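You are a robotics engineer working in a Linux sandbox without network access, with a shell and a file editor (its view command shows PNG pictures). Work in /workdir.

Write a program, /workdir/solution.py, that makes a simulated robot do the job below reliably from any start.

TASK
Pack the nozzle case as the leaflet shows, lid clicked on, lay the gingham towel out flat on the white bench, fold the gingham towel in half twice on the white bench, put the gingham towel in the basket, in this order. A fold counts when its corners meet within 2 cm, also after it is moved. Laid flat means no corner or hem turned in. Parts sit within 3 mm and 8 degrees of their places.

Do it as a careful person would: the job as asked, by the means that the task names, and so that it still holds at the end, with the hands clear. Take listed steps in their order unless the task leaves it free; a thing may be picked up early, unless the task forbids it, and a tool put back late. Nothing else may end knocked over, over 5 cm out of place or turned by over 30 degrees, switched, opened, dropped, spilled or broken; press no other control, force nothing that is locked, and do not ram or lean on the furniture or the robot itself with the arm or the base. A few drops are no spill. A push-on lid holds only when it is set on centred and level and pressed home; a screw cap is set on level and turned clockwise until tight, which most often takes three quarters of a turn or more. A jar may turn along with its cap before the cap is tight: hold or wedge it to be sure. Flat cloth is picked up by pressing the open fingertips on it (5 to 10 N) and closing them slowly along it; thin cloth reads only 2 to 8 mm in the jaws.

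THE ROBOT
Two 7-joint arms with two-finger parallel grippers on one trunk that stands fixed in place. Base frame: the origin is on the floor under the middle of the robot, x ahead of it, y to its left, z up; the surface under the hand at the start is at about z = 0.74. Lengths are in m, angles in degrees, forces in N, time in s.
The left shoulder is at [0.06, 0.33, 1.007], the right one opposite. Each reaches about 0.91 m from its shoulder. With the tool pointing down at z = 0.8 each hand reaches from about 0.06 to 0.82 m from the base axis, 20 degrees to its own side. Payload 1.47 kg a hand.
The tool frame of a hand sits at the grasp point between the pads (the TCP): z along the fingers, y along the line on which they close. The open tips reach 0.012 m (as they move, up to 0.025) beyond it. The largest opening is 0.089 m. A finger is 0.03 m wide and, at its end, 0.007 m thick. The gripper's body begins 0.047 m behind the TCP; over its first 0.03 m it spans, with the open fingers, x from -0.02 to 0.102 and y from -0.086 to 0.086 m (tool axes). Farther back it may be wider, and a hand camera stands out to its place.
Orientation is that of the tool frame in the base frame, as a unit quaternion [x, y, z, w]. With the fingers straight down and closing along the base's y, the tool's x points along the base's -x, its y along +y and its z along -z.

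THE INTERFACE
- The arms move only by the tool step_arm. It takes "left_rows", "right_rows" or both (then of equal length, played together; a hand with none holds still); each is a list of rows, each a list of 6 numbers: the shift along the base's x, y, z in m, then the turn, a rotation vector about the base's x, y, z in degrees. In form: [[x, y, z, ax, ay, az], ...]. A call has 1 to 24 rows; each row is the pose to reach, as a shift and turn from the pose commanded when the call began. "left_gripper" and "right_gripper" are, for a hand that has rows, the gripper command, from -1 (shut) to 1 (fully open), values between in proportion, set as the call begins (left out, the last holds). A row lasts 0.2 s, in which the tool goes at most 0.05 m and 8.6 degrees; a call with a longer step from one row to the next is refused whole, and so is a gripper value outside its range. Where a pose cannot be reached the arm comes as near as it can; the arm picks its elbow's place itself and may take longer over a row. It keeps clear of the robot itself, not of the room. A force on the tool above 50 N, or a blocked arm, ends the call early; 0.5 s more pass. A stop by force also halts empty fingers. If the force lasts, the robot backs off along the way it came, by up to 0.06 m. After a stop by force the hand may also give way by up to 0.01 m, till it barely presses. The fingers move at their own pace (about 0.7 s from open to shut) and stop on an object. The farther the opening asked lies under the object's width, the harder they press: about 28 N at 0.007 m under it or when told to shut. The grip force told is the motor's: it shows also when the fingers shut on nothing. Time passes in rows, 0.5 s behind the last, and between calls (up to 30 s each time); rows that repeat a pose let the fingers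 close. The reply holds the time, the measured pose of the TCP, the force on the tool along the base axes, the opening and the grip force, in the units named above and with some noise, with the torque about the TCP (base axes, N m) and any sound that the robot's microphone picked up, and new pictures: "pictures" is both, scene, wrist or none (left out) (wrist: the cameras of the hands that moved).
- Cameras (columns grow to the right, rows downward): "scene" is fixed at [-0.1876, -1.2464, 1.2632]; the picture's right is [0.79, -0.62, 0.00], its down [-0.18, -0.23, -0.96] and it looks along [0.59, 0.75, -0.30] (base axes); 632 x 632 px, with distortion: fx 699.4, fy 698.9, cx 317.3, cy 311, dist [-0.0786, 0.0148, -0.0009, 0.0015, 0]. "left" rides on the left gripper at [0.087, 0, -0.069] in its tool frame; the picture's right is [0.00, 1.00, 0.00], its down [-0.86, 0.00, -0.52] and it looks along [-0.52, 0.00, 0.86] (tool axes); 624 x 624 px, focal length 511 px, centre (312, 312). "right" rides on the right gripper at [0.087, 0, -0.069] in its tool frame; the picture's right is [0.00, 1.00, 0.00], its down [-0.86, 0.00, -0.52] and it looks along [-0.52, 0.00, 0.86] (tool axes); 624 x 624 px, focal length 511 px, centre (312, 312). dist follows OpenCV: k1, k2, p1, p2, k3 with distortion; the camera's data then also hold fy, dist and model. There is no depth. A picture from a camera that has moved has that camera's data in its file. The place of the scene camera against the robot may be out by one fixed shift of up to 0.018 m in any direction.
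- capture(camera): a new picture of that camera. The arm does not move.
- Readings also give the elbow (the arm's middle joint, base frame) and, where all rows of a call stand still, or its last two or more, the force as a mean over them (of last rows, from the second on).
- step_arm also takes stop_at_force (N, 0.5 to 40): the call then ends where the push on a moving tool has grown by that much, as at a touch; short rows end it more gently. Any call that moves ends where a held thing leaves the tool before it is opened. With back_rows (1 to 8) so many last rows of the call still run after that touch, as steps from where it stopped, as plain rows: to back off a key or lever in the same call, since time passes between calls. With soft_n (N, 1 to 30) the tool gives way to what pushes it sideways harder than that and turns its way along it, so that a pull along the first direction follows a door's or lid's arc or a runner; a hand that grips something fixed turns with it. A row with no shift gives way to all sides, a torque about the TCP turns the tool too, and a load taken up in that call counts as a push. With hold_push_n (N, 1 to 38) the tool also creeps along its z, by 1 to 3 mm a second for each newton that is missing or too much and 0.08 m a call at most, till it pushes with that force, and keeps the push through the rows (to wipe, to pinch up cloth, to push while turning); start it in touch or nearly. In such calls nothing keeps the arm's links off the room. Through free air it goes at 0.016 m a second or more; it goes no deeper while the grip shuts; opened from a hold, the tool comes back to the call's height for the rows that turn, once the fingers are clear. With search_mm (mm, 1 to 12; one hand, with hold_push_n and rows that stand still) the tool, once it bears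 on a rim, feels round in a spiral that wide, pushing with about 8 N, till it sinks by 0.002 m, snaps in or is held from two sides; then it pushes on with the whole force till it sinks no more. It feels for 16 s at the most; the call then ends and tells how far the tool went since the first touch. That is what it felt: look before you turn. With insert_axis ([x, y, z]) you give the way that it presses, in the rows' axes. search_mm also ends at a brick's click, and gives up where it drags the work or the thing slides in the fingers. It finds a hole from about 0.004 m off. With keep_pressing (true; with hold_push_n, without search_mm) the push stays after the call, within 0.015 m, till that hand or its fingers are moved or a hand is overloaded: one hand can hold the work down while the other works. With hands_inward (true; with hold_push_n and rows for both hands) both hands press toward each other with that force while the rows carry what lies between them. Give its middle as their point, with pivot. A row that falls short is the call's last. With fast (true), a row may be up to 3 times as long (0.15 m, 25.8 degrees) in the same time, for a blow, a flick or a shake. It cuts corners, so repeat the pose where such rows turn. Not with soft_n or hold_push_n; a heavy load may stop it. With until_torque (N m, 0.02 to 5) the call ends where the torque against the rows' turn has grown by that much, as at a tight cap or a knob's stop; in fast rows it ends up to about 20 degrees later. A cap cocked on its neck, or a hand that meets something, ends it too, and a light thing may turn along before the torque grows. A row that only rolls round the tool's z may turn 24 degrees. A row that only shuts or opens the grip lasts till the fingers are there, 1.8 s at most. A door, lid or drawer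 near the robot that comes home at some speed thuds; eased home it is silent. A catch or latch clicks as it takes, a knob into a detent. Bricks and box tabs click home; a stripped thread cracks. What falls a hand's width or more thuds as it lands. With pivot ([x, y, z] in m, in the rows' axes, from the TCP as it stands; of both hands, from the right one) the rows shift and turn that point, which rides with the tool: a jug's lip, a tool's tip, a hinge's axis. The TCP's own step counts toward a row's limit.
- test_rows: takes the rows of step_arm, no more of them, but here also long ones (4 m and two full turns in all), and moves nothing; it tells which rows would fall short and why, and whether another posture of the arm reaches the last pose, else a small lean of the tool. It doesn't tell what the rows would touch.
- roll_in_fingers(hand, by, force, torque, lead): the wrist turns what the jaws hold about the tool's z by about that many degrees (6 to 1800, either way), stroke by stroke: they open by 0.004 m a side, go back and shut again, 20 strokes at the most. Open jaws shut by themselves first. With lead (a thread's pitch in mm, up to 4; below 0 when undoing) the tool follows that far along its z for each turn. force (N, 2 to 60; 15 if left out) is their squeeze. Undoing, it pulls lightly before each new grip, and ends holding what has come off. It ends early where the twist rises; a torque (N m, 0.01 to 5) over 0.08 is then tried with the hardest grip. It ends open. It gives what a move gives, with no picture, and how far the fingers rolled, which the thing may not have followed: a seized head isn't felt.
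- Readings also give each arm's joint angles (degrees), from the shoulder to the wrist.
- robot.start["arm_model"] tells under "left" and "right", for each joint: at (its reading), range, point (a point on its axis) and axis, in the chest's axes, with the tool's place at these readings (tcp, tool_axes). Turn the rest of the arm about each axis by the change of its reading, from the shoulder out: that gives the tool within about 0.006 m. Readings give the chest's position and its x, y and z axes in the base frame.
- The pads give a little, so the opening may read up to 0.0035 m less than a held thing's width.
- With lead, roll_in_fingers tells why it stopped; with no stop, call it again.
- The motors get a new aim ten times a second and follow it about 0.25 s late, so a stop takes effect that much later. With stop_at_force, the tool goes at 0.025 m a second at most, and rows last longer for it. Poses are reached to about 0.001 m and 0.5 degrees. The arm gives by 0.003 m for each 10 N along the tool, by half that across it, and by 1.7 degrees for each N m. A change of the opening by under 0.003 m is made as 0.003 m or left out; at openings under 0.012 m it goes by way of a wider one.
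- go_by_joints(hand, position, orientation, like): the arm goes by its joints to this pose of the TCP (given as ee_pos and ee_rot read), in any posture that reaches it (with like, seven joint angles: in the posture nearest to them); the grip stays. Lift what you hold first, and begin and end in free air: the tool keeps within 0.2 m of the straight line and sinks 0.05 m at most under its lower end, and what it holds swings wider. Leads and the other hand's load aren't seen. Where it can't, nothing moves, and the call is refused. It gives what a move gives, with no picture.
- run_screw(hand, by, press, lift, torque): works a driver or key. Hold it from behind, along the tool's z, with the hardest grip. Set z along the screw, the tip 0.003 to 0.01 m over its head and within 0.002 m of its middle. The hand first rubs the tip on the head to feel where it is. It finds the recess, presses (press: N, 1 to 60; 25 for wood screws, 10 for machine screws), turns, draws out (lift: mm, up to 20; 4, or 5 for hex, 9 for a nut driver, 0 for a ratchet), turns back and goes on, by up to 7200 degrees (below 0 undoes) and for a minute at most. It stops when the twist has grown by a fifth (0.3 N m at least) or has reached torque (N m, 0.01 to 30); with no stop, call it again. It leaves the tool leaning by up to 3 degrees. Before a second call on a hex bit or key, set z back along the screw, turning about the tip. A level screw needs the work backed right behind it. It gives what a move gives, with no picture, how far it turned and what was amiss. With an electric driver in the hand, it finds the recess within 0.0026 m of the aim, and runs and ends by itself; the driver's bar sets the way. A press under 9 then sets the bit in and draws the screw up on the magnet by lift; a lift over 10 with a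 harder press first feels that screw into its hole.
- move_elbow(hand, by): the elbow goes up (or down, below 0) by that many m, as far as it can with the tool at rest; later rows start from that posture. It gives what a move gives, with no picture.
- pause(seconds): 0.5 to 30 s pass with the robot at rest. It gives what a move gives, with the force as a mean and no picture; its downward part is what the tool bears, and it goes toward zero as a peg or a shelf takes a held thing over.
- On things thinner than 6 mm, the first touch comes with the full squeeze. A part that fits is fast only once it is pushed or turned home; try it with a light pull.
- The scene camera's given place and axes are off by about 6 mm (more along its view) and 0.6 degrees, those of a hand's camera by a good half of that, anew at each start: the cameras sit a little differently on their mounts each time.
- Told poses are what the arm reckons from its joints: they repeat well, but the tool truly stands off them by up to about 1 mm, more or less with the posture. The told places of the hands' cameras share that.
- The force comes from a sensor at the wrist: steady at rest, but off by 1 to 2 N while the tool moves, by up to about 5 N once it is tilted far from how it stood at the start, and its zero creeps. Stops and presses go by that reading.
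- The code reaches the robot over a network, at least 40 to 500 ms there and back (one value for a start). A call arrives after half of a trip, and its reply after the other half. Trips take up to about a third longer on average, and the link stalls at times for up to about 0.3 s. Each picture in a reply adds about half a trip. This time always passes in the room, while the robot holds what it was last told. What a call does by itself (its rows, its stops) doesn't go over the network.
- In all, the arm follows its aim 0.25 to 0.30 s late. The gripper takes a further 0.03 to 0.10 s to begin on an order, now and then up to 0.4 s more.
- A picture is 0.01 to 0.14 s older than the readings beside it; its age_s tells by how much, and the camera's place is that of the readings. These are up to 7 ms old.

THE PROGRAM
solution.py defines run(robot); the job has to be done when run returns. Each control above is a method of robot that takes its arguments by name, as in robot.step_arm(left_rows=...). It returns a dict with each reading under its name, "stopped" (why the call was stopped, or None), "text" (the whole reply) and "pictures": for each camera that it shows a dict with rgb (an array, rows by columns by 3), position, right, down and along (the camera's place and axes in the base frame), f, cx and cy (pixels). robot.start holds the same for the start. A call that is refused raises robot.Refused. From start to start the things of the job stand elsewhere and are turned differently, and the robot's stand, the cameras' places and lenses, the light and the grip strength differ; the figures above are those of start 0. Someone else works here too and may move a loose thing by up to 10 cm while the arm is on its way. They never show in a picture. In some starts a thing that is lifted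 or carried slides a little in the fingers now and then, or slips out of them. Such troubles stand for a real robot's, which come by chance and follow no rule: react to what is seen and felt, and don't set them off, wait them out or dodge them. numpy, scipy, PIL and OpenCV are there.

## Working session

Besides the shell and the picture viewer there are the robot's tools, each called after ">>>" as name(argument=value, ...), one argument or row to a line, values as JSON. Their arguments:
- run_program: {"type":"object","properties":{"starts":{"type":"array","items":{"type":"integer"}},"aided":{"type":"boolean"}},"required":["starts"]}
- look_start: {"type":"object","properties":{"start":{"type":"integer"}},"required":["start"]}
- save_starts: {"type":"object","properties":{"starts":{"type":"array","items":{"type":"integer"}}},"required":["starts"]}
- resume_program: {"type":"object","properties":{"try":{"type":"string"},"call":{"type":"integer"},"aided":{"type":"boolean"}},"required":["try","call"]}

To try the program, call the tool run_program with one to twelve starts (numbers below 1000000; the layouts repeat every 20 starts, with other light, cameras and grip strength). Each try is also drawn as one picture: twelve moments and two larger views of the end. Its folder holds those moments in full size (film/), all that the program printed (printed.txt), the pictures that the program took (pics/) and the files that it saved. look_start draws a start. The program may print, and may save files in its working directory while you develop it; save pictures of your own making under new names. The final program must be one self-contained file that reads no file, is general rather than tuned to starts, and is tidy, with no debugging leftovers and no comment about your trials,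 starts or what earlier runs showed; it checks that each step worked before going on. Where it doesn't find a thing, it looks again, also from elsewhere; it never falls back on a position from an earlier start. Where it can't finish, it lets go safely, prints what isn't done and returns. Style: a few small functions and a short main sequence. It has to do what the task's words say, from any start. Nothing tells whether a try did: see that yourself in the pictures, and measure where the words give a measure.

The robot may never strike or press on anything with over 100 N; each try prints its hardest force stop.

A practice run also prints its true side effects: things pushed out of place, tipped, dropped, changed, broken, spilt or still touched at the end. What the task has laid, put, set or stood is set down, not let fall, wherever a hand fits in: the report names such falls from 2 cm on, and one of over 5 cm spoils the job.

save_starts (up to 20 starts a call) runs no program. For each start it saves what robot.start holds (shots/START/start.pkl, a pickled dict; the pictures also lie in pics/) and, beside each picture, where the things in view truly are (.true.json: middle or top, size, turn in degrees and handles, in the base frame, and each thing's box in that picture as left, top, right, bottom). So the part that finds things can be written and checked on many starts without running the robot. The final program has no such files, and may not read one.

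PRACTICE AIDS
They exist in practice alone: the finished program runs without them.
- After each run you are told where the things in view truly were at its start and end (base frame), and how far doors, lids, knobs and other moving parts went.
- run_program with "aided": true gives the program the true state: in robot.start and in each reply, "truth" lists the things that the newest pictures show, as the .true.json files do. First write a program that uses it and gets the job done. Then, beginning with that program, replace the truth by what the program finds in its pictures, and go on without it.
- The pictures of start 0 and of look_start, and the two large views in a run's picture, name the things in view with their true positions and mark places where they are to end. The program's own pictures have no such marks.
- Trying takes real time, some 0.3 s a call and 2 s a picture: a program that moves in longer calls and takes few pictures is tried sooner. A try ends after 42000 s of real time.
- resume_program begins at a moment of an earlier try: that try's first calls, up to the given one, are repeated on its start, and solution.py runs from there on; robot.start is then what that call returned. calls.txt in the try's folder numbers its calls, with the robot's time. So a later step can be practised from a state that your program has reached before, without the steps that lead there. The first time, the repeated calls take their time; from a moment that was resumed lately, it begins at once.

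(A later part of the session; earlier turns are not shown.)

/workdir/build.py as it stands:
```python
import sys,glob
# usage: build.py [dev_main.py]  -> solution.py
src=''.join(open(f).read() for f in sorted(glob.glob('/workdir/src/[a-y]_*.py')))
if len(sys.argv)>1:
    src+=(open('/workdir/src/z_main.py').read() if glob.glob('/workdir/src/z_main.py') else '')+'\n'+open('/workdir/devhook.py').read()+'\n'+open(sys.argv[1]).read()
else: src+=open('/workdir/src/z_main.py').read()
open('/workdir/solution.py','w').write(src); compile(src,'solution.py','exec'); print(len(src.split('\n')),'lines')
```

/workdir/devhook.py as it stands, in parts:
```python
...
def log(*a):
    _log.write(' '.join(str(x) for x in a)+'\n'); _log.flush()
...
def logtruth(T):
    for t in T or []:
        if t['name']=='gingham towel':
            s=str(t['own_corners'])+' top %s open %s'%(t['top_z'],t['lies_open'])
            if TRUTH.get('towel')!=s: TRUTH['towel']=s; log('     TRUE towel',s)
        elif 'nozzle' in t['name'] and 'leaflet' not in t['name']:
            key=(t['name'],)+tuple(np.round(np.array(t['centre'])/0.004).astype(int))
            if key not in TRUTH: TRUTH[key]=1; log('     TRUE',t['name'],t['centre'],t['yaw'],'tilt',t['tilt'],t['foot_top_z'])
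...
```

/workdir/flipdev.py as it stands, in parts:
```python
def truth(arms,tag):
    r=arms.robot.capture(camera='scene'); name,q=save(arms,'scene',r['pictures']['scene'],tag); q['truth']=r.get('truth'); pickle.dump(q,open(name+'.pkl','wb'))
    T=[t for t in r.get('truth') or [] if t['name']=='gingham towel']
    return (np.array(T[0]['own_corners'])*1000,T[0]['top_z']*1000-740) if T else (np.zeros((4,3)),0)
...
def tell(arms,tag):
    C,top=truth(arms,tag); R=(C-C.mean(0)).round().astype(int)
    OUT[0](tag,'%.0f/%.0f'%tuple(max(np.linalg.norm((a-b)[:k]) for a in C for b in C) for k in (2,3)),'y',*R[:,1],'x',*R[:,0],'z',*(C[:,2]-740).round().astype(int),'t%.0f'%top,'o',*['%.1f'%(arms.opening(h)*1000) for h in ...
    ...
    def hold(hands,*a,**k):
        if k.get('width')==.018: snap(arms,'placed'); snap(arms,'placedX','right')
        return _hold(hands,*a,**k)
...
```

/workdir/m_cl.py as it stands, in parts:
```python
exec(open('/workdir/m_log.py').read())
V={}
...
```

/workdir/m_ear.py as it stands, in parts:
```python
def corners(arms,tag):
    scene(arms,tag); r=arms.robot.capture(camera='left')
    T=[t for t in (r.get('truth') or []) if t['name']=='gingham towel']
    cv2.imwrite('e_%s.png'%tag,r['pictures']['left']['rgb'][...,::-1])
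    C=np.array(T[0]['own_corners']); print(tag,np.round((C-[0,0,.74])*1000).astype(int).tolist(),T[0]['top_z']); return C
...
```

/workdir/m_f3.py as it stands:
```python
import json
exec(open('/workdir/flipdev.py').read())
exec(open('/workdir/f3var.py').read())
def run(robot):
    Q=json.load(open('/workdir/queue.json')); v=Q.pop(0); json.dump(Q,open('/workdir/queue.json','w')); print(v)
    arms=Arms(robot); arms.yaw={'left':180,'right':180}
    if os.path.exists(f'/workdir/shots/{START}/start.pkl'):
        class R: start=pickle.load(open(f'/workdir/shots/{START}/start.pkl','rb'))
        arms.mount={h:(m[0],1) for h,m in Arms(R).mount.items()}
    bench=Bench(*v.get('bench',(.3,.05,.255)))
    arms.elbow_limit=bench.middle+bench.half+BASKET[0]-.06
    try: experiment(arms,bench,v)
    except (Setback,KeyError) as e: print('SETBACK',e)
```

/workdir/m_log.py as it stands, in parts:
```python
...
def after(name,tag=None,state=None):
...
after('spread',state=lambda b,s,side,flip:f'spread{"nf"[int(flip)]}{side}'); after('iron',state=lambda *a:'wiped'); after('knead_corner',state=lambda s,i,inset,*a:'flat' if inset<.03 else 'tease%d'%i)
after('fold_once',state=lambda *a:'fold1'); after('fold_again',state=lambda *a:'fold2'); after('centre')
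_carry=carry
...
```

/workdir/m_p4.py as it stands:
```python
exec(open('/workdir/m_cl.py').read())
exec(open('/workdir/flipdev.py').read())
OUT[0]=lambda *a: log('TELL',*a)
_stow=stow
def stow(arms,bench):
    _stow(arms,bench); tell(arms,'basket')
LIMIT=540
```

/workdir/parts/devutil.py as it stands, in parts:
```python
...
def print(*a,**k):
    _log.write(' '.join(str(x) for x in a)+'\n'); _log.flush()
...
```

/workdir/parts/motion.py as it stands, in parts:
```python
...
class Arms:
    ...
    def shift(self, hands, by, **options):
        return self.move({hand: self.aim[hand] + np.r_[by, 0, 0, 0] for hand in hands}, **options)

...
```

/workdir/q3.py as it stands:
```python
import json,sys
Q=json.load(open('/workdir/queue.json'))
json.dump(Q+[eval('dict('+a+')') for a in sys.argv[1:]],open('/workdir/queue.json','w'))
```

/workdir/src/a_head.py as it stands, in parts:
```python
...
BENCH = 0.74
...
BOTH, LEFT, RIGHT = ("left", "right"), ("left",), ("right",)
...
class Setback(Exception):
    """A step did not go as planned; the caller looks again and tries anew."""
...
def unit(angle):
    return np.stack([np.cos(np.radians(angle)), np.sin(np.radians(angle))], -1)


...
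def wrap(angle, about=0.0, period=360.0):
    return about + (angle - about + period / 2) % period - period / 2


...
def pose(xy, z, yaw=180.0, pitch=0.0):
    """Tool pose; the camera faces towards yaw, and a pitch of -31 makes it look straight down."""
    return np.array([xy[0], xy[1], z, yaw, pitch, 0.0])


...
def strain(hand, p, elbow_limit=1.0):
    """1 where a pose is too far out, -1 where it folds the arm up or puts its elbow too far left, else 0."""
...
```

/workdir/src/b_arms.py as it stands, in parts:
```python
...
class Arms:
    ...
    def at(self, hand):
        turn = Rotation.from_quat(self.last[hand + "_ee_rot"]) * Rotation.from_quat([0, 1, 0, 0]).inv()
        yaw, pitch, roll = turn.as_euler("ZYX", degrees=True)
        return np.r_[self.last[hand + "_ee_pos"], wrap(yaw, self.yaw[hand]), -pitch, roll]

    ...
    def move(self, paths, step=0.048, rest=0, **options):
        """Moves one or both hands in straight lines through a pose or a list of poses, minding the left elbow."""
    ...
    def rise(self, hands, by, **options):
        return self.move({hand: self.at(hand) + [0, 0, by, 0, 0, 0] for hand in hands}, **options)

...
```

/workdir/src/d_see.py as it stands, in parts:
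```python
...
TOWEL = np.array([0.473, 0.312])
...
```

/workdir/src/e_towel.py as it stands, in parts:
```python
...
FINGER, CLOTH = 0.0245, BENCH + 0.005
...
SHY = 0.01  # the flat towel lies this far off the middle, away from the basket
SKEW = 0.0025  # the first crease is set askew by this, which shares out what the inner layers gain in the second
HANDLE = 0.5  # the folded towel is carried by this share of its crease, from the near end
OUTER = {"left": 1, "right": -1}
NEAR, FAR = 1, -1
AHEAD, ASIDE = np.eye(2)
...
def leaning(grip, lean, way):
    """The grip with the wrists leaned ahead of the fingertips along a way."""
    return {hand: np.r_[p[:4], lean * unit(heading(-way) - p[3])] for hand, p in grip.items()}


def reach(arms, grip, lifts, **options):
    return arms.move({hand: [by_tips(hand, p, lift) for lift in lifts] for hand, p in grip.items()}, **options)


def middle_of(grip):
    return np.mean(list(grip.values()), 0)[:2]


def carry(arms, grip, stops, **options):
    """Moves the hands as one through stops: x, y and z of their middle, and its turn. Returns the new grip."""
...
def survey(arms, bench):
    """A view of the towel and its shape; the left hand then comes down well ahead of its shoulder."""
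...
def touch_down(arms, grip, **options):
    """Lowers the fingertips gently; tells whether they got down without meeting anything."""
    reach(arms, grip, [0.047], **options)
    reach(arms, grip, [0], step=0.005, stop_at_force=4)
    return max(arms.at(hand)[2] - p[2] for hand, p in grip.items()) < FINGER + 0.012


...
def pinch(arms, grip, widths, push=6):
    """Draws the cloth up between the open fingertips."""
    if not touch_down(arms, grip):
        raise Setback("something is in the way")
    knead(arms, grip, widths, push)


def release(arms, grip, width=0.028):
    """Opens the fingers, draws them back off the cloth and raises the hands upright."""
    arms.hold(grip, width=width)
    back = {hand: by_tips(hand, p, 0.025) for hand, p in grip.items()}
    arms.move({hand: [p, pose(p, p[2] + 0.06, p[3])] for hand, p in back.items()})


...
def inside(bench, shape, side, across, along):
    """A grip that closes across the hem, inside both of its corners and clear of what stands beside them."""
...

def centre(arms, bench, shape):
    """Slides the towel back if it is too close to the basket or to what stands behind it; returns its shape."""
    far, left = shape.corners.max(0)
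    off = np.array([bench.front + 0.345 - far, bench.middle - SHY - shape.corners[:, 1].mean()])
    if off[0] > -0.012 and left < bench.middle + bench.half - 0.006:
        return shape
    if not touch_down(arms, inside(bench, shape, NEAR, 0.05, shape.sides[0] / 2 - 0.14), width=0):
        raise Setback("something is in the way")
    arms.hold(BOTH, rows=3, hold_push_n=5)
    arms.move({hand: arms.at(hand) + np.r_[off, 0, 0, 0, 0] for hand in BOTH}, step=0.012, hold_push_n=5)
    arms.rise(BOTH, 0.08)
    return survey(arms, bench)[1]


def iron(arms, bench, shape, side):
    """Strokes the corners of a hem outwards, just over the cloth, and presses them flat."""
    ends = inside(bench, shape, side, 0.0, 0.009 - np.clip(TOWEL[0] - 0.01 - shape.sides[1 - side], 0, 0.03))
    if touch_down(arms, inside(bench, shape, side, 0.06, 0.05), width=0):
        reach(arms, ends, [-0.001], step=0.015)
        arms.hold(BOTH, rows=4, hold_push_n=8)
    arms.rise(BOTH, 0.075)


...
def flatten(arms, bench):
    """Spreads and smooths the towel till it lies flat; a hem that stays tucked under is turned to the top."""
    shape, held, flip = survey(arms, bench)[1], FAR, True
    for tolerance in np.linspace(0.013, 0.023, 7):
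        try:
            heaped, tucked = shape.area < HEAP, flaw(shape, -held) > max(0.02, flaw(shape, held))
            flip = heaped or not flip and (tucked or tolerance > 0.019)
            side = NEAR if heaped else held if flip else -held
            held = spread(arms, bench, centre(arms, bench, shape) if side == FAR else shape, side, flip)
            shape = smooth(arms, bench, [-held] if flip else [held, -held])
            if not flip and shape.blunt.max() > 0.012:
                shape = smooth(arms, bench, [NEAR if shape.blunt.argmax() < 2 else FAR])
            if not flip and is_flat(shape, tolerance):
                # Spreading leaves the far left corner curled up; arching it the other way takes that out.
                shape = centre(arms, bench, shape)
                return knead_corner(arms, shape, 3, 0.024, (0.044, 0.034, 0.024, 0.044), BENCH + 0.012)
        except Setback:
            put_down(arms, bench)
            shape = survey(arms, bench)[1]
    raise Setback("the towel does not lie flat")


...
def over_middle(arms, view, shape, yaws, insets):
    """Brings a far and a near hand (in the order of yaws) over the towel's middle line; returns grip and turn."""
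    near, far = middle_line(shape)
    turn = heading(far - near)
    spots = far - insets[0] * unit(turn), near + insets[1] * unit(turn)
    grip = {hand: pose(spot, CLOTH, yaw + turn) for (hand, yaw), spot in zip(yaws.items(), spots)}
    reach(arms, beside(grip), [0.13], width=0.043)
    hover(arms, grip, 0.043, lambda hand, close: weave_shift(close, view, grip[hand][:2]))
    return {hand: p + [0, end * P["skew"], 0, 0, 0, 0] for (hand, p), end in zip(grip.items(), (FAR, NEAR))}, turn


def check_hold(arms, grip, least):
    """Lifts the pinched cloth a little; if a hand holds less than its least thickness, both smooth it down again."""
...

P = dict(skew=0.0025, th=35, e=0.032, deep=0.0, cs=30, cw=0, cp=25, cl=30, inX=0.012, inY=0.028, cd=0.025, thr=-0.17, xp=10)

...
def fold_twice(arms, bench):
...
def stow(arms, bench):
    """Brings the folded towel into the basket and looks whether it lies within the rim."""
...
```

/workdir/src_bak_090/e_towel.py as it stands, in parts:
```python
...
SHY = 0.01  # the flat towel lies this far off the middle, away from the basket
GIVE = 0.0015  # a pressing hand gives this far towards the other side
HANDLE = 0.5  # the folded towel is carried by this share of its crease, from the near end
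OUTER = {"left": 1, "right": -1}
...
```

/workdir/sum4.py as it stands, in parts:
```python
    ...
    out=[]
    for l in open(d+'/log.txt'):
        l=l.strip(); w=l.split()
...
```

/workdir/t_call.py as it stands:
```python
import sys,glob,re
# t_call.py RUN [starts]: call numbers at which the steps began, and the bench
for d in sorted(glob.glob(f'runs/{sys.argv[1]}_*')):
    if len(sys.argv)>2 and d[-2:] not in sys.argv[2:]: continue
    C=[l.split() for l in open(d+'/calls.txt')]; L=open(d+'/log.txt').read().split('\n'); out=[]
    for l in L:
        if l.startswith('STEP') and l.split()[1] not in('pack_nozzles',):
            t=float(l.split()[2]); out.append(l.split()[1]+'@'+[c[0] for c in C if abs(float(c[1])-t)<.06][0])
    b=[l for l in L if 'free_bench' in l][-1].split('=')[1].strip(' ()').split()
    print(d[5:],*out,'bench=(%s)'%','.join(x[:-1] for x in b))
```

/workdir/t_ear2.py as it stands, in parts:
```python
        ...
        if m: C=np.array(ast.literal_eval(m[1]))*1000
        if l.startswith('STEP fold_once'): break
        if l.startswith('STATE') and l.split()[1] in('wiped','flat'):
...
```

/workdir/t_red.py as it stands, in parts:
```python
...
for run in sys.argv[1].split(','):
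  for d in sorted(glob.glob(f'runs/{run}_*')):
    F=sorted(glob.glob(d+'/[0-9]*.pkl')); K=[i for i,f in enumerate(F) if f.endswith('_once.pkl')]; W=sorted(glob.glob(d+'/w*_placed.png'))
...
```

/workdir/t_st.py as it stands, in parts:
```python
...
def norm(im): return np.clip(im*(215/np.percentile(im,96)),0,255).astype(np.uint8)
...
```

>>> resume_program(
  try="090_start1606",
  call=98,
  aided=true,
)

```text
start 1606: the program ran to its end; ended at 441 s after 162 calls; force stops 0; side effects: none; picture: runs/091_start1606/film.png
truly, at the start (base frame, m): nozzle case middle [0.503, -0.208, 0.76], turned -94.0 degrees; large piping nozzle middle [0.423, -0.138, 0.764], turned -94.0 degrees; large piping nozzle middle [0.355, -0.177, 0.764], turned -94.0 degrees; large piping nozzle middle [0.417, -0.224, 0.764], turned -94.0 degrees; large piping nozzle middle [0.35, -0.263, 0.764], turned -94.0 degrees; small piping nozzle middle [0.358, -0.134, 0.759], turned -94.0 degrees; small piping nozzle middle [0.42, -0.181, 0.759], turned -94.0 degrees; small piping nozzle middle [0.415, -0.267, 0.759], turned -94.0 degrees; nozzle case lid middle [0.588, -0.213, 0.769], turned -94.0 degrees; gingham towel middle [0.454, 0.123, 0.762], its own corners [[0.441, 0.147, 0.741], [0.523, 0.0, 0.745], [0.374, 0.018, 0.741], [0.417, 0.293, 0.761]], 21% lying open; white bench top [0.596, 0.145, 0.74], turned -90.0 degrees; basket top [0.476, 0.564, 0.745], turned -90.0 degrees; draining tray middle [0.464, -0.205, 0.744], turned -94.0 degrees; nozzle leaflet middle [0.773, 0.165, 0.873], turned -100.0 degrees
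truly, at the end (base frame, m): nozzle case middle [0.503, -0.208, 0.76], turned -94.0 degrees; large piping nozzle middle [0.423, -0.138, 0.764], turned -94.0 degrees; large piping nozzle middle [0.355, -0.177, 0.764], turned -94.0 degrees; large piping nozzle middle [0.417, -0.224, 0.764], turned -94.0 degrees; large piping nozzle middle [0.35, -0.263, 0.764], turned -94.0 degrees; small piping nozzle middle [0.358, -0.134, 0.759], turned -94.0 degrees; small piping nozzle middle [0.42, -0.181, 0.759], turned -94.0 degrees; small piping nozzle middle [0.352, -0.22, 0.759], turned -94.0 degrees; small piping nozzle middle [0.415, -0.267, 0.759], turned -94.0 degrees; nozzle case lid middle [0.588, -0.213, 0.769], turned -94.0 degrees; gingham towel middle [0.472, 0.568, 0.75], its own corners [[0.567, 0.485, 0.746], [0.574, 0.496, 0.748], [0.579, 0.471, 0.752], [0.585, 0.493, 0.752]], 27% lying open; basket top [0.476, 0.564, 0.745], turned -90.0 degrees; draining tray middle [0.464, -0.205, 0.744], turned -94.0 degrees; nozzle leaflet middle [0.773, 0.165, 0.873], turned -100.0 degrees; basket middle [0.476, 0.564, 0.762], turned -90.0 degrees
{'bench': [0.25, 0.176, 0.269]}
once 323/323 y -162 -154 162 154 x -4 -2 2 2 z 1 6 10 1 t12 o 88.8 88.8
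end o 50.0
seen (-9,-7|)
pull 
once 325/325 y -163 -154 162 154 x -8 -5 6 7 z 1 6 10 1 t15 o 88.8 88.4
end o 49.6
seen (-9,-7|)
pull 
once 325/325 y -162 -154 162 154 x -10 -8 8 10 z 1 6 10 1 t13 o 88.4 88.8
shut 2,12,17 3,-2,6 o 2.8 4.4
seen (-7,-7|) (8,-20|0,-9) (-8,26|) (-8,-3|3,-1)
pull s-0.44 -0.27@49/18 -0.23@46/20 -0.17@42/16
laid 24/24 y -1 7 -13 8 x -6 -1 -2 10 z 1 3 7 8 t19 o 17.6 17.6
crease 23/23 y 1 7 -12 4 x -6 1 -6 11 z 1 3 7 8 t112 o 3.6 2.4
end o 4.4
basket 25/26 y -1 10 -15 7 x -9 -2 3 9 z 6 8 12 12 t32 o 88.8 28.4
```

```bash
cd /workdir && cat > f3var.py <<'E'
def sh(arms,tag):
    C,_=truth(arms,tag); L,R=arms.at('left')[:3]*1000,arms.at('right')[:3]*1000; w=(L-R)[:2]/np.linalg.norm((L-R)[:2]); n=np.array([w[1],-w[0]])
    a=(C[:,:2]-(L+R)[:2]/2)@w; b=(C[:,:2]-(L+R)[:2]/2)@n; top=[0,3] if b[[0,3]].mean()>b[[1,2]].mean() else [1,2]; top=TOP[0]; bot=[i for i in range(4) if i not in top]
    print(tag,'s %.1f (%.0f %.0f)'%(a[top].mean()-a[bot].mean(),a[top].mean(),a[bot].mean()),'n',*b.round().astype(int),'z',*(C[:,2]-740).round().astype(int),'gap %.0f'%np.linalg.norm(L-R))
TOP=[None]
def fold1(arms,bench,view,shape,v):
    too_far = strain("right", pose(shape.corners[2:].mean(0) - 0.02 * AHEAD, CLOTH + FINGER)) > 0
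    side, length = v.get('side',1 if too_far else -1), TOWEL[0] / 2 - 0.02; TOP[0]=[1,2] if side>0 else [0,3]
    yaws = {hand: 180 - 90 * (OUTER[hand] + side) for hand in BOTH[::side]}
    grip, turn = over_middle(arms, view, shape, yaws, v.get('ins',(0.024, 0.024)))
    pinch(arms, grip, (0.031, 0.018, 0), 8); sh(arms,'pinch')
    check_hold(arms, grip, (0.001, 0.001))
    room, top = bench.half - TOWEL[1] / 2 - 0.02, BENCH + length + 0.035
    end = np.clip([0.36, 0.04], [bench.front + 0.07, bench.middle - room], [bench.front + 0.1, bench.middle - 0.015])
    sw=v.get('sw',20)
    grip = carry(arms, grip, [(*middle_of(grip), top, sw * side - turn)], step=0.035,rest=3); sh(arms,'lift')
    grip = carry(arms, grip, [(bench.front + 0.22, end[1], top, (90-sw) * side)], step=0.035,rest=3); sh(arms,'turned')
    grip=leaning(grip, 55, -end); way=-AHEAD; drag=.02; dy=v.get('dy',0)*ASIDE
    grip = carry(arms, grip, [(*end - (length + drag + .03) * way+dy, BENCH + length + 0.03, 0)], step=0.04, rest=3); sh(arms,'hang')
    grip=carry(arms, grip, [(*end - (length+drag-.02) * way, BENCH + length-.015, 0)], step=0.04); sh(arms,'foot')
    grip=carry(arms, grip, [(*end - back * way, BENCH + up, 0) for back, up in [(0.04,.033),(0,.015)]], step=0.04); sh(arms,'laid')
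    release(arms,grip, 0.02); tell(arms,'once')
def experiment(arms,bench,v):
    P.update(v.get('P',{}))
    arms.yaw={h:float(wrap(arms.at(h)[3],180)) for h in BOTH}
    if v.get('only')==1: return fold1(arms,bench,*survey(arms,bench),v)
    fold_twice(arms,bench)
    if v.get('stow',1): stow(arms,bench); tell(arms,'basket')
E
python3 build.py m_f3.py; echo '[]' > queue.json; python3 q3.py "bench=(0.250,0.176,0.269),only=1,sw=0" "bench=(0.250,0.176,0.269),only=1,dy=.04" "bench=(0.297,0.051,0.284),only=1"
```

```text
1268 lines
```

>>> resume_program(
  try="090_start1606",
  call=98,
  aided=true,
)

```text
start 1606: the program ran to its end; ended at 219 s after 25 calls; force stops 0; side effects: nz towel is still touched; picture: runs/092_start1606/film.png
truly, at the start (base frame, m): nozzle case middle [0.503, -0.208, 0.76], turned -94.0 degrees; large piping nozzle middle [0.423, -0.138, 0.764], turned -94.0 degrees; large piping nozzle middle [0.355, -0.177, 0.764], turned -94.0 degrees; large piping nozzle middle [0.417, -0.224, 0.764], turned -94.0 degrees; large piping nozzle middle [0.35, -0.263, 0.764], turned -94.0 degrees; small piping nozzle middle [0.358, -0.134, 0.759], turned -94.0 degrees; small piping nozzle middle [0.42, -0.181, 0.759], turned -94.0 degrees; small piping nozzle middle [0.415, -0.267, 0.759], turned -94.0 degrees; nozzle case lid middle [0.588, -0.213, 0.769], turned -94.0 degrees; gingham towel middle [0.454, 0.123, 0.762], its own corners [[0.441, 0.147, 0.741], [0.523, 0.0, 0.745], [0.374, 0.018, 0.741], [0.417, 0.293, 0.761]], 21% lying open; white bench top [0.596, 0.145, 0.74], turned -90.0 degrees; basket top [0.476, 0.564, 0.745], turned -90.0 degrees; draining tray middle [0.464, -0.205, 0.744], turned -94.0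 degrees; nozzle leaflet middle [0.773, 0.165, 0.873], turned -100.0 degrees
truly, at the end (base frame, m): nozzle case middle [0.503, -0.208, 0.76], turned -94.0 degrees; large piping nozzle middle [0.423, -0.138, 0.764], turned -94.0 degrees; large piping nozzle middle [0.355, -0.177, 0.764], turned -94.0 degrees; large piping nozzle middle [0.417, -0.224, 0.764], turned -94.0 degrees; large piping nozzle middle [0.35, -0.263, 0.764], turned -94.0 degrees; small piping nozzle middle [0.358, -0.134, 0.759], turned -94.0 degrees; small piping nozzle middle [0.42, -0.181, 0.759], turned -94.0 degrees; small piping nozzle middle [0.352, -0.22, 0.759], turned -94.0 degrees; small piping nozzle middle [0.415, -0.267, 0.759], turned -94.0 degrees; nozzle case lid middle [0.588, -0.213, 0.769], turned -94.0 degrees; gingham towel middle [0.479, 0.067, 0.746], its own corners [[0.582, -0.1, 0.741], [0.585, -0.091, 0.742], [0.601, 0.223, 0.75], [0.599, 0.216, 0.741]], 49% lying open; white bench top [0.596, 0.145, 0.74], turned -90.0 degrees; basket top [0.476, 0.564, 0.745], turned -90.0 degrees; draining tray middle [0.464, -0.205, 0.744], turned -94.0 degrees; basket middle [0.476, 0.564, 0.762], turned -90.0 degrees; nozzle leaflet middle [0.773, 0.165, 0.873], turned -100.0 degrees
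{'bench': [0.25, 0.176, 0.269], 'only': 1, 'sw': 0}
pinch s 11.0 (-3 -14) n -219 222 218 -221 z 1 1 1 2 gap 284
lift s 4.8 (-5 -10) n 2 -1 18 -8 z 27 27 29 28 gap 283
turned s 8.3 (-5 -14) n 7 3 12 -16 z 26 27 27 27 gap 282
hang s 5.1 (-0 -5) n -1 40 46 18 z 24 33 35 24 gap 282
foot s 8.7 (-5 -14) n 45 48 75 63 z 1 1 1 1 gap 282
SETBACK a pose was out of reach
```

>>> resume_program(
  try="090_start1606",
  call=98,
  aided=true,
)

```text
start 1606: the program ran to its end; ended at 220 s after 28 calls; force stops 0; side effects: none; picture: runs/093_start1606/film.png
truly, at the start (base frame, m): nozzle case middle [0.503, -0.208, 0.76], turned -94.0 degrees; large piping nozzle middle [0.423, -0.138, 0.764], turned -94.0 degrees; large piping nozzle middle [0.355, -0.177, 0.764], turned -94.0 degrees; large piping nozzle middle [0.417, -0.224, 0.764], turned -94.0 degrees; large piping nozzle middle [0.35, -0.263, 0.764], turned -94.0 degrees; small piping nozzle middle [0.358, -0.134, 0.759], turned -94.0 degrees; small piping nozzle middle [0.42, -0.181, 0.759], turned -94.0 degrees; small piping nozzle middle [0.415, -0.267, 0.759], turned -94.0 degrees; nozzle case lid middle [0.588, -0.213, 0.769], turned -94.0 degrees; gingham towel middle [0.454, 0.123, 0.762], its own corners [[0.441, 0.147, 0.741], [0.523, 0.0, 0.745], [0.374, 0.018, 0.741], [0.417, 0.293, 0.761]], 21% lying open; white bench top [0.596, 0.145, 0.74], turned -90.0 degrees; basket top [0.476, 0.564, 0.745], turned -90.0 degrees; draining tray middle [0.464, -0.205, 0.744], turned -94.0 degrees; nozzle leaflet middle [0.773, 0.165, 0.873], turned -100.0 degrees
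truly, at the end (base frame, m): nozzle case middle [0.503, -0.208, 0.76], turned -94.0 degrees; large piping nozzle middle [0.423, -0.138, 0.764], turned -94.0 degrees; large piping nozzle middle [0.417, -0.224, 0.764], turned -94.0 degrees; large piping nozzle middle [0.35, -0.263, 0.764], turned -94.0 degrees; small piping nozzle middle [0.358, -0.134, 0.759], turned -94.0 degrees; small piping nozzle middle [0.42, -0.181, 0.759], turned -94.0 degrees; small piping nozzle middle [0.352, -0.22, 0.759], turned -94.0 degrees; small piping nozzle middle [0.415, -0.267, 0.759], turned -94.0 degrees; nozzle case lid middle [0.588, -0.213, 0.769], turned -94.0 degrees; gingham towel middle [0.456, 0.082, 0.742], its own corners [[0.567, -0.081, 0.741], [0.568, -0.074, 0.744], [0.575, 0.241, 0.748], [0.573, 0.234, 0.741]], 52% lying open; white bench top [0.596, 0.145, 0.74], turned -90.0 degrees; draining tray middle [0.464, -0.205, 0.744], turned -94.0 degrees; basket middle [0.476, 0.564, 0.762], turned -90.0 degrees
{'bench': [0.25, 0.176, 0.269], 'only': 1, 'dy': 0.04}
pinch s 11.3 (8 -3) n -219 222 219 -222 z 1 1 1 2 gap 261
lift s 5.2 (6 0) n 2 0 16 -14 z 26 26 28 28 gap 260
turned s 7.8 (6 -1) n 10 6 15 -13 z 27 27 28 28 gap 260
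hang s 5.9 (11 5) n -2 40 47 17 z 24 34 37 25 gap 260
foot s -1.3 (18 19) n 24 63 57 45 z 1 1 1 1 gap 260
laid s 7.0 (10 3) n 241 242 241 239 z 1 4 8 1 gap 260
once 322/322 y -161 -154 161 154 x -4 -3 4 2 z 1 4 8 1 t11 o 19.6 20.4
```

>>> resume_program(
  try="090_start1601",
  call=93,
  aided=true,
)

```text
start 1601: the program ran to its end; ended at 238 s after 29 calls; force stops 0; side effects: none; picture: runs/094_start1601/film.png
truly, at the start (base frame, m): nozzle case middle [0.554, -0.339, 0.76], turned -91.0 degrees; large piping nozzle middle [0.471, -0.272, 0.764], turned -91.0 degrees; large piping nozzle middle [0.405, -0.314, 0.764], turned -91.0 degrees; large piping nozzle middle [0.469, -0.358, 0.764], turned -91.0 degrees; large piping nozzle middle [0.402, -0.4, 0.764], turned -91.0 degrees; small piping nozzle middle [0.406, -0.271, 0.759], turned -91.0 degrees; small piping nozzle middle [0.47, -0.315, 0.759], turned -91.0 degrees; small piping nozzle middle [0.404, -0.357, 0.759], turned -91.0 degrees; small piping nozzle middle [0.467, -0.401, 0.759], turned -91.0 degrees; nozzle case lid middle [0.639, -0.341, 0.769], turned -91.0 degrees; gingham towel middle [0.504, 0.023, 0.762], its own corners [[0.491, 0.047, 0.741], [0.573, -0.1, 0.745], [0.424, -0.082, 0.741], [0.467, 0.193, 0.761]], 21% lying open; white bench top [0.646, 0.045, 0.74], turned -90.0 degrees; draining tray middle [0.514, -0.338, 0.744], turned -91.0 degrees
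truly, at the end (base frame, m): nozzle case middle [0.554, -0.339, 0.76], turned -91.0 degrees; large piping nozzle middle [0.471, -0.272, 0.764], turned -91.0 degrees; large piping nozzle middle [0.405, -0.314, 0.764], turned -91.0 degrees; large piping nozzle middle [0.469, -0.358, 0.764], turned -91.0 degrees; large piping nozzle middle [0.402, -0.4, 0.764], turned -91.0 degrees; small piping nozzle middle [0.406, -0.271, 0.759], turned -91.0 degrees; small piping nozzle middle [0.47, -0.315, 0.759], turned -91.0 degrees; small piping nozzle middle [0.404, -0.357, 0.759], turned -91.0 degrees; small piping nozzle middle [0.467, -0.401, 0.759], turned -91.0 degrees; nozzle case lid middle [0.639, -0.341, 0.769], turned -91.0 degrees; gingham towel middle [0.474, 0.031, 0.742], its own corners [[0.592, 0.189, 0.752], [0.585, 0.186, 0.75], [0.585, -0.13, 0.741], [0.588, -0.124, 0.747]], 51% lying open; white bench top [0.646, 0.045, 0.74], turned -90.0 degrees; basket top [0.504, 0.457, 0.745], turned -90.0 degrees; draining tray middle [0.514, -0.338, 0.744], turned -91.0 degrees; basket middle [0.504, 0.457, 0.762], turned -90.0 degrees
{'bench': [0.297, 0.051, 0.284], 'only': 1}
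pinch s 10.1 (1 -9) n 219 -218 -220 219 z 1 1 1 4 gap 255
lift s 6.8 (-1 -7) n -7 -7 -13 4 z 25 32 28 26 gap 254
turned s 3.6 (-2 -6) n -6 -6 -19 0 z 26 32 30 27 gap 254
hang s 4.0 (2 -2) n 24 26 37 45 z 34 28 23 32 gap 254
foot s 5.5 (2 -3) n 59 52 62 62 z 1 7 1 1 gap 254
laid s 5.1 (0 -5) n 242 236 239 243 z 12 10 1 7 gap 254
once 319/319 y 159 156 -160 -154 x 4 -2 -2 0 z 12 10 1 7 t12 o 20.5 20.5
```

```bash
cd /workdir && cat > t_shear.py <<'E'
import glob,sys,re,numpy as np
# t_shear.py RUN: parallelogram shear (as mm of s) and face at each survey
for run in sys.argv[1].split(','):
  for d in sorted(glob.glob(f'runs/{run}_*')):
    out=[]; C=None
    for l in open(d+'/log.txt'):
        if 'TRUE towel' in l: C=np.array(eval(l.split('towel')[1].split('top')[0]))[:,:2]*1000
        if l.startswith('STEP fold_once'): out.append('|')
        if l.startswith('TELL once'):
            w=l.split(); y=np.array(w[4:8],float); z=np.array(w[14:18],float); top=[0,3] if z[[0,3]].sum()>z[[1,2]].sum() else [1,2]
            out.append('once03-12 %.0f'%(y[[0,3]].mean()-y[[1,2]].mean())); break
        if l.startswith('STATE') and C is not None and w_ok(l) if 0 else l.startswith('STATE') and float(l.split()[-1] if l.split()[-1][0] in '01' else 0)>.85:
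            a=(C[0]-C[1]+C[3]-C[2])/2; b=(C[3]-C[0]+C[2]-C[1])/2; face='+' if np.cross(np.r_[b,0],np.r_[a,0])[2]>0 else '-'
            sh=-(a@b)/np.linalg.norm(b)*(1 if face=='+' else -1)
            out.append('%s%s%.0f'%(l.split()[1].replace('spread','')[:4]+':',face+' ',sh))
    print(d[-4:],*out)
E
python3 t_shear.py 087,090
```

```text
1502 f1:+ -13 teas:+ -21 wipe:+ -21 n1:+ 5 wipe:+ 4 wipe:+ 4 n-1:+ 10 wipe:+ 4 wipe:+ 8 flat:+ 9 | once03-12 10
1504 f1:+ 5 wipe:+ 6 n1:+ 15 wipe:+ 8 flat:+ 8 | once03-12 1
1506 f1:+ 5 wipe:+ 4 n1:+ 10 wipe:+ 10 flat:+ 11 | once03-12 4
1507 f1:+ -38 wipe:+ -103
1510 f1:+ 14 wipe:+ 15 n1:+ 17 teas:+ 6 wipe:+ 6 wipe:+ 6 flat:+ 9 | once03-12 3
1511 f1:+ 10 wipe:+ 11 n1:+ 12 wipe:+ 10 wipe:+ 6 flat:+ 7 | once03-12 -0
1512 f1:+ -25 wipe:+ -24 n1:+ 7 wipe:+ 2 wipe:+ 1 flat:+ 3 | once03-12 -0
1513 f1:+ 13 wipe:+ 14 n1mi:+ 14 n1mi:+ 14 n1:+ 11 wipe:+ 7 flat:+ 8 | once03-12 0
1514 f1:+ -4 wipe:+ -4 n1:+ 10 wipe:+ 7 wipe:+ 8 n-1:+ 7 wipe:+ 4 wipe:+ 5 flat:+ 6 | once03-12 -6
1516 f1:+ 18 wipe:+ 14 n1:+ 19 wipe:+ 11 wipe:+ 10 flat:+ 14 | once03-12 6
1517 f1:+ 6 teas:+ -6 wipe:+ -6 n1:+ 12 wipe:+ 22 wipe:+ 23 n-1:+ 14 wipe:+ 8 wipe:+ 7 flat:+ 11 | once03-12 4
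1518 n1:+ 11 wipe:+ 6 wipe:+ 3 flat:+ 4 | once03-12 -4
1600 f1:+ 12 wipe:+ 11 n1:+ 8 wipe:+ 3 wipe:+ 1 flat:+ 6 | once03-12 -2
1601 f1:+ 11 wipe:+ 11 n1:+ 15 wipe:+ 11 flat:+ 12 | once03-12 1
1602 f1:+ 20 wipe:+ 21 n1:+ 13 wipe:+ 9 wipe:+ 7 flat:+ 10 | once03-12 4
1603 f1:+ 17 wipe:+ 18 n1:+ 14 wipe:+ 10 wipe:+ 10 teas:+ 5 wipe:+ 5 n-1:+ 19 wipe:+ 13 wipe:+ 13 flat:+ 13 | once03-12 4
1604 f1:+ 10 wipe:+ 9 n1:+ 15 wipe:+ 6 flat:+ 8 | once03-12 3
1606 f1:+ 17 wipe:+ 17 n1:+ 9 wipe:+ 5 flat:+ 7 | once03-12 -8
1607 f1:+ 17 wipe:+ 10 n1:+ 15 wipe:+ 4 wipe:+ 4 flat:+ 7 | once03-12 3
1610 f1:+ -40 wipe:+ -40 n1:+ 9 wipe:+ 2 wipe:+ 5 flat:+ 6 | once03-12 3
1613 f1:+ -29 wipe:+ -28 n1:+ 9 wipe:+ 6 wipe:+ 7 flat:+ 9 | once03-12 4
1614 f1:+ 11 wipe:+ 11 n1:+ 18 wipe:+ 10 flat:+ 11 | once03-12 -10
1615 f1:+ 10 wipe:+ 8 n1:+ 10 wipe:+ 6 flat:+ 9 | once03-12 0
1619 f1:+ 26 teas:+ 32 wipe:+ 23 n1:+ 16 teas:+ 9 wipe:+ 7 flat:+ 7 | once03-12 4
```

```bash
cd /workdir && python3 - <<'E'
s=open('f3var.py').read()
s=s.replace("def experiment(arms,bench,v):","""def flat_shear(arms,tag):
    C,top=truth(arms,tag); z=C[:,2]-740; C=C[:,:2]; a=(C[0]-C[1]+C[3]-C[2])/2; b=(C[3]-C[0]+C[2]-C[1])/2
    print(tag,'shear %.1f'%(-(a@b)/np.linalg.norm(b)),'sides',np.linalg.norm(np.roll(C,-1,0)-C,axis=1).round(),'z',z,'t%.0f'%top)
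def square(arms,bench,shape,v):
    flat_shear(arms,'before')
    grip={'left':inside(bench,shape,FAR,.025,.03)['left'],'right':inside(bench,shape,NEAR,.025,.03)['right']}
    reach(arms,grip,[.08],width=0)
    touch_down(arms,grip); arms.hold(BOTH,rows=3,hold_push_n=v.get('push',5))
    arms.move({h:arms.at(h)+np.r_[OUTER[h]*v['sq']*unit(v.get('dir',57)),0,0,0,0] for h in BOTH},step=.004,hold_push_n=v.get('push',5),rest=1)
    print('F',arms.last['left_contact_force'],arms.last['right_contact_force']); flat_shear(arms,'pulled')
    arms.rise(BOTH,.08); flat_shear(arms,'after')
def experiment(arms,bench,v):""").replace("    if v.get('only')==1:","    if v.get('sq'): square(arms,bench,survey(arms,bench)[1],v)\n    if v.get('only')==1:")
open('f3var.py','w').write(s)
E
python3 build.py m_f3.py; echo '[]' > queue.json; python3 q3.py "bench=(0.250,0.176,0.269),only=1,sq=.01" "bench=(0.297,0.051,0.284),only=1,sq=.016"; grep -n "weave_shift" runs/09[23]*/log.txt
```

```text
1268 lines
```

>>> resume_program(
  try="090_start1606",
  call=98,
  aided=true,
)

```text
start 1606: the program ran to its end; ended at 246 s after 41 calls; force stops 0; side effects: none; picture: runs/095_start1606/film.png
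truly, at the start (base frame, m): nozzle case middle [0.503, -0.208, 0.76], turned -94.0 degrees; large piping nozzle middle [0.423, -0.138, 0.764], turned -94.0 degrees; large piping nozzle middle [0.355, -0.177, 0.764], turned -94.0 degrees; large piping nozzle middle [0.417, -0.224, 0.764], turned -94.0 degrees; large piping nozzle middle [0.35, -0.263, 0.764], turned -94.0 degrees; small piping nozzle middle [0.358, -0.134, 0.759], turned -94.0 degrees; small piping nozzle middle [0.42, -0.181, 0.759], turned -94.0 degrees; small piping nozzle middle [0.415, -0.267, 0.759], turned -94.0 degrees; nozzle case lid middle [0.588, -0.213, 0.769], turned -94.0 degrees; gingham towel middle [0.454, 0.123, 0.762], its own corners [[0.441, 0.147, 0.741], [0.523, 0.0, 0.745], [0.374, 0.018, 0.741], [0.417, 0.293, 0.761]], 21% lying open; white bench top [0.596, 0.145, 0.74], turned -90.0 degrees; basket top [0.476, 0.564, 0.745], turned -90.0 degrees; draining tray middle [0.464, -0.205, 0.744], turned -94.0 degrees; nozzle leaflet middle [0.773, 0.165, 0.873], turned -100.0 degrees
truly, at the end (base frame, m): nozzle case middle [0.503, -0.208, 0.76], turned -94.0 degrees; large piping nozzle middle [0.423, -0.138, 0.764], turned -94.0 degrees; large piping nozzle middle [0.417, -0.224, 0.764], turned -94.0 degrees; large piping nozzle middle [0.35, -0.263, 0.764], turned -94.0 degrees; small piping nozzle middle [0.358, -0.134, 0.759], turned -94.0 degrees; small piping nozzle middle [0.42, -0.181, 0.759], turned -94.0 degrees; small piping nozzle middle [0.352, -0.22, 0.759], turned -94.0 degrees; small piping nozzle middle [0.415, -0.267, 0.759], turned -94.0 degrees; nozzle case lid middle [0.588, -0.213, 0.769], turned -94.0 degrees; gingham towel middle [0.457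, 0.082, 0.742], its own corners [[0.567, -0.08, 0.742], [0.567, -0.076, 0.743], [0.576, 0.239, 0.75], [0.574, 0.238, 0.741]], 51% lying open; white bench top [0.596, 0.145, 0.74], turned -90.0 degrees; draining tray middle [0.464, -0.205, 0.744], turned -94.0 degrees; basket middle [0.476, 0.564, 0.762], turned -90.0 degrees
{'bench': [0.25, 0.176, 0.269], 'only': 1, 'sq': 0.01}
before shear 7.1 sides [476. 314. 474. 313.] z [1. 1. 1. 2.] t8
F [-1.3, -1.6, 4.7] [1.4, 1.4, 5.7]
pulled shear -14.0 sides [478. 318. 478. 318.] z [1. 1. 1. 2.] t5
after shear -8.3 sides [474. 313. 475. 316.] z [1. 1. 1. 4.] t8
pinch s 1.2 (4 2) n -218 223 219 -222 z 1 1 1 4 gap 261
lift s 1.9 (5 3) n 7 7 13 -10 z 28 28 28 27 gap 259
turned s 2.1 (5 3) n 17 17 21 -11 z 28 27 29 28 gap 261
hang s -1.3 (11 12) n -1 34 36 16 z 24 34 36 26 gap 260
foot s 2.8 (7 5) n 54 58 63 51 z 1 1 1 1 gap 260
laid s 2.5 (11 8) n 242 242 239 238 z 2 3 10 1 gap 259
once 319/319 y -160 -156 159 158 x -4 -4 5 3 z 2 3 10 1 t13 o 20.4 20.4
```

>>> resume_program(
  try="090_start1601",
  call=93,
  aided=true,
)

```text
start 1601: the program ran to its end; ended at 262 s after 42 calls; force stops 0; side effects: none; picture: runs/096_start1601/film.png
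truly, at the start (base frame, m): nozzle case middle [0.554, -0.339, 0.76], turned -91.0 degrees; large piping nozzle middle [0.471, -0.272, 0.764], turned -91.0 degrees; large piping nozzle middle [0.405, -0.314, 0.764], turned -91.0 degrees; large piping nozzle middle [0.469, -0.358, 0.764], turned -91.0 degrees; large piping nozzle middle [0.402, -0.4, 0.764], turned -91.0 degrees; small piping nozzle middle [0.406, -0.271, 0.759], turned -91.0 degrees; small piping nozzle middle [0.47, -0.315, 0.759], turned -91.0 degrees; small piping nozzle middle [0.404, -0.357, 0.759], turned -91.0 degrees; small piping nozzle middle [0.467, -0.401, 0.759], turned -91.0 degrees; nozzle case lid middle [0.639, -0.341, 0.769], turned -91.0 degrees; gingham towel middle [0.504, 0.023, 0.762], its own corners [[0.491, 0.047, 0.741], [0.573, -0.1, 0.745], [0.424, -0.082, 0.741], [0.467, 0.193, 0.761]], 21% lying open; white bench top [0.646, 0.045, 0.74], turned -90.0 degrees; draining tray middle [0.514, -0.338, 0.744], turned -91.0 degrees
truly, at the end (base frame, m): nozzle case middle [0.554, -0.339, 0.76], turned -91.0 degrees; large piping nozzle middle [0.471, -0.272, 0.764], turned -91.0 degrees; large piping nozzle middle [0.405, -0.314, 0.764], turned -91.0 degrees; large piping nozzle middle [0.469, -0.358, 0.764], turned -91.0 degrees; large piping nozzle middle [0.402, -0.4, 0.764], turned -91.0 degrees; small piping nozzle middle [0.406, -0.271, 0.759], turned -91.0 degrees; small piping nozzle middle [0.47, -0.315, 0.759], turned -91.0 degrees; small piping nozzle middle [0.404, -0.357, 0.759], turned -91.0 degrees; small piping nozzle middle [0.467, -0.401, 0.759], turned -91.0 degrees; nozzle case lid middle [0.639, -0.341, 0.769], turned -91.0 degrees; gingham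 towel middle [0.475, 0.029, 0.742], its own corners [[0.592, 0.183, 0.753], [0.586, 0.185, 0.752], [0.586, -0.13, 0.741], [0.587, -0.132, 0.748]], 50% lying open; white bench top [0.646, 0.045, 0.74], turned -90.0 degrees; basket top [0.504, 0.457, 0.745], turned -90.0 degrees; draining tray middle [0.514, -0.338, 0.744], turned -91.0 degrees; basket middle [0.504, 0.457, 0.762], turned -90.0 degrees
{'bench': [0.297, 0.051, 0.284], 'only': 1, 'sq': 0.016}
before shear 12.1 sides [470. 315. 474. 309.] z [1. 1. 1. 3.] t11
F [0.1, -1.5, 4.2] [-0.4, 1.0, 7.5]
pulled shear -22.5 sides [473. 316. 471. 313.] z [ 1.  1.  1. 17.] t17
after shear -11.4 sides [463. 311. 466. 312.] z [ 1. -7.  1.  8.] t8
pinch s -11.6 (-11 1) n 215 -219 -221 218 z 1 -2 1 8 gap 265
lift s -4.2 (-8 -4) n 2 3 -10 8 z 25 33 28 28 gap 263
turned s -5.4 (-10 -5) n 9 10 -12 6 z 25 33 28 28 gap 263
hang s -3.9 (-5 -2) n 45 32 29 42 z 31 27 24 33 gap 263
foot s -2.5 (-6 -4) n 69 59 62 60 z 1 9 1 2 gap 264
laid s -2.0 (-6 -4) n 243 237 240 242 z 13 12 1 9 gap 264
once 317/317 y 156 158 -156 -158 x 4 -2 -2 -1 z 13 12 1 8 t13 o 20.5 20.5
```

```bash
cd /workdir && python3 - <<'E'
s=open('src/e_towel.py').read()
s=s.replace('SKEW = 0.0025  # the first crease is set askew by this, which shares out what the inner layers gain in the second\n','GIVE = 0.0015  # a pressing hand gives this far towards the other side\n')
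s=s.replace('''    return {hand: p + [0, end * P["skew"], 0, 0, 0, 0] for (hand, p), end in zip(grip.items(), (FAR, NEAR))}, turn''','''    return {hand: p + [0, end * GIVE, 0, 0, 0, 0] for (hand, p), end in zip(grip.items(), (FAR, NEAR))}, turn''')
s=s.replace('skew=0.0025, ','sq=0.009, ')
old=s[s.index('def centre('):s.index('def iron(')]
new='''def slide(arms, grip, shifts, step):
    """Presses the shut fingertips on the cloth and slides it along, each hand by its own shift."""
    if not touch_down(arms, grip, width=0):
        raise Setback("something is in the way")
    arms.hold(BOTH, rows=3, hold_push_n=5)
    ends = {hand: arms.at(hand) + np.r_[shift, 0, 0, 0, 0] for hand, shift in zip(BOTH, shifts)}
    arms.move(ends, step=step, hold_push_n=5)
    arms.rise(BOTH, 0.08)


def centre(arms, bench, shape):
    """Slides the towel back if it is too close to the basket or to what stands behind it; returns its shape."""
    far, left = shape.corners.max(0)
    off = np.array([bench.front + 0.345 - far, bench.middle - SHY - shape.corners[:, 1].mean()])
    if off[0] > -0.012 and left < bench.middle + bench.half - 0.006:
        return shape
    slide(arms, inside(bench, shape, NEAR, 0.05, shape.sides[0] / 2 - 0.14), (off, off), 0.012)
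    return survey(arms, bench)[1]


def square(arms, bench, shape):
    """Pulls the weave along the diagonal that spreading leaves short; returns the towel's shape."""
    corners = {"left": FAR, "right": NEAR}
    grip = {hand: inside(bench, shape, side, 0.03, 0.035)[hand] for hand, side in corners.items()}
    diagonals = np.linalg.norm(shape.corners[:2] - shape.corners[2:], axis=1)
    pull = np.clip(P["sq"] + 0.6 * (diagonals[0] - diagonals[1]), 0.004, 0.016)
    slide(arms, grip, (pull * np.array([0.8, 0.84]), -pull * np.array([0.3, 0.84])), 0.004)
    return survey(arms, bench)[1]


'''
s=s.replace(old,new)
s=s.replace('''                shape = centre(arms, bench, shape)
                return knead''','''                shape = square(arms, bench, centre(arms, bench, shape))
                return knead''')
open('src/e_towel.py','w').write(s)
s=open('m_log.py').read().replace("after('centre')","after('centre'); after('square',state=lambda *a:'squared')"); open('m_log.py','w').write(s)
E
python3 build.py m_p4.py; python3 t_fake.py 2>&1 | tail -3
```

```text
1278 lines
  File "<string>", line 7, in tell
  File "<string>", line 2, in truth
TypeError: 'NoneType' object is not subscriptable
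```

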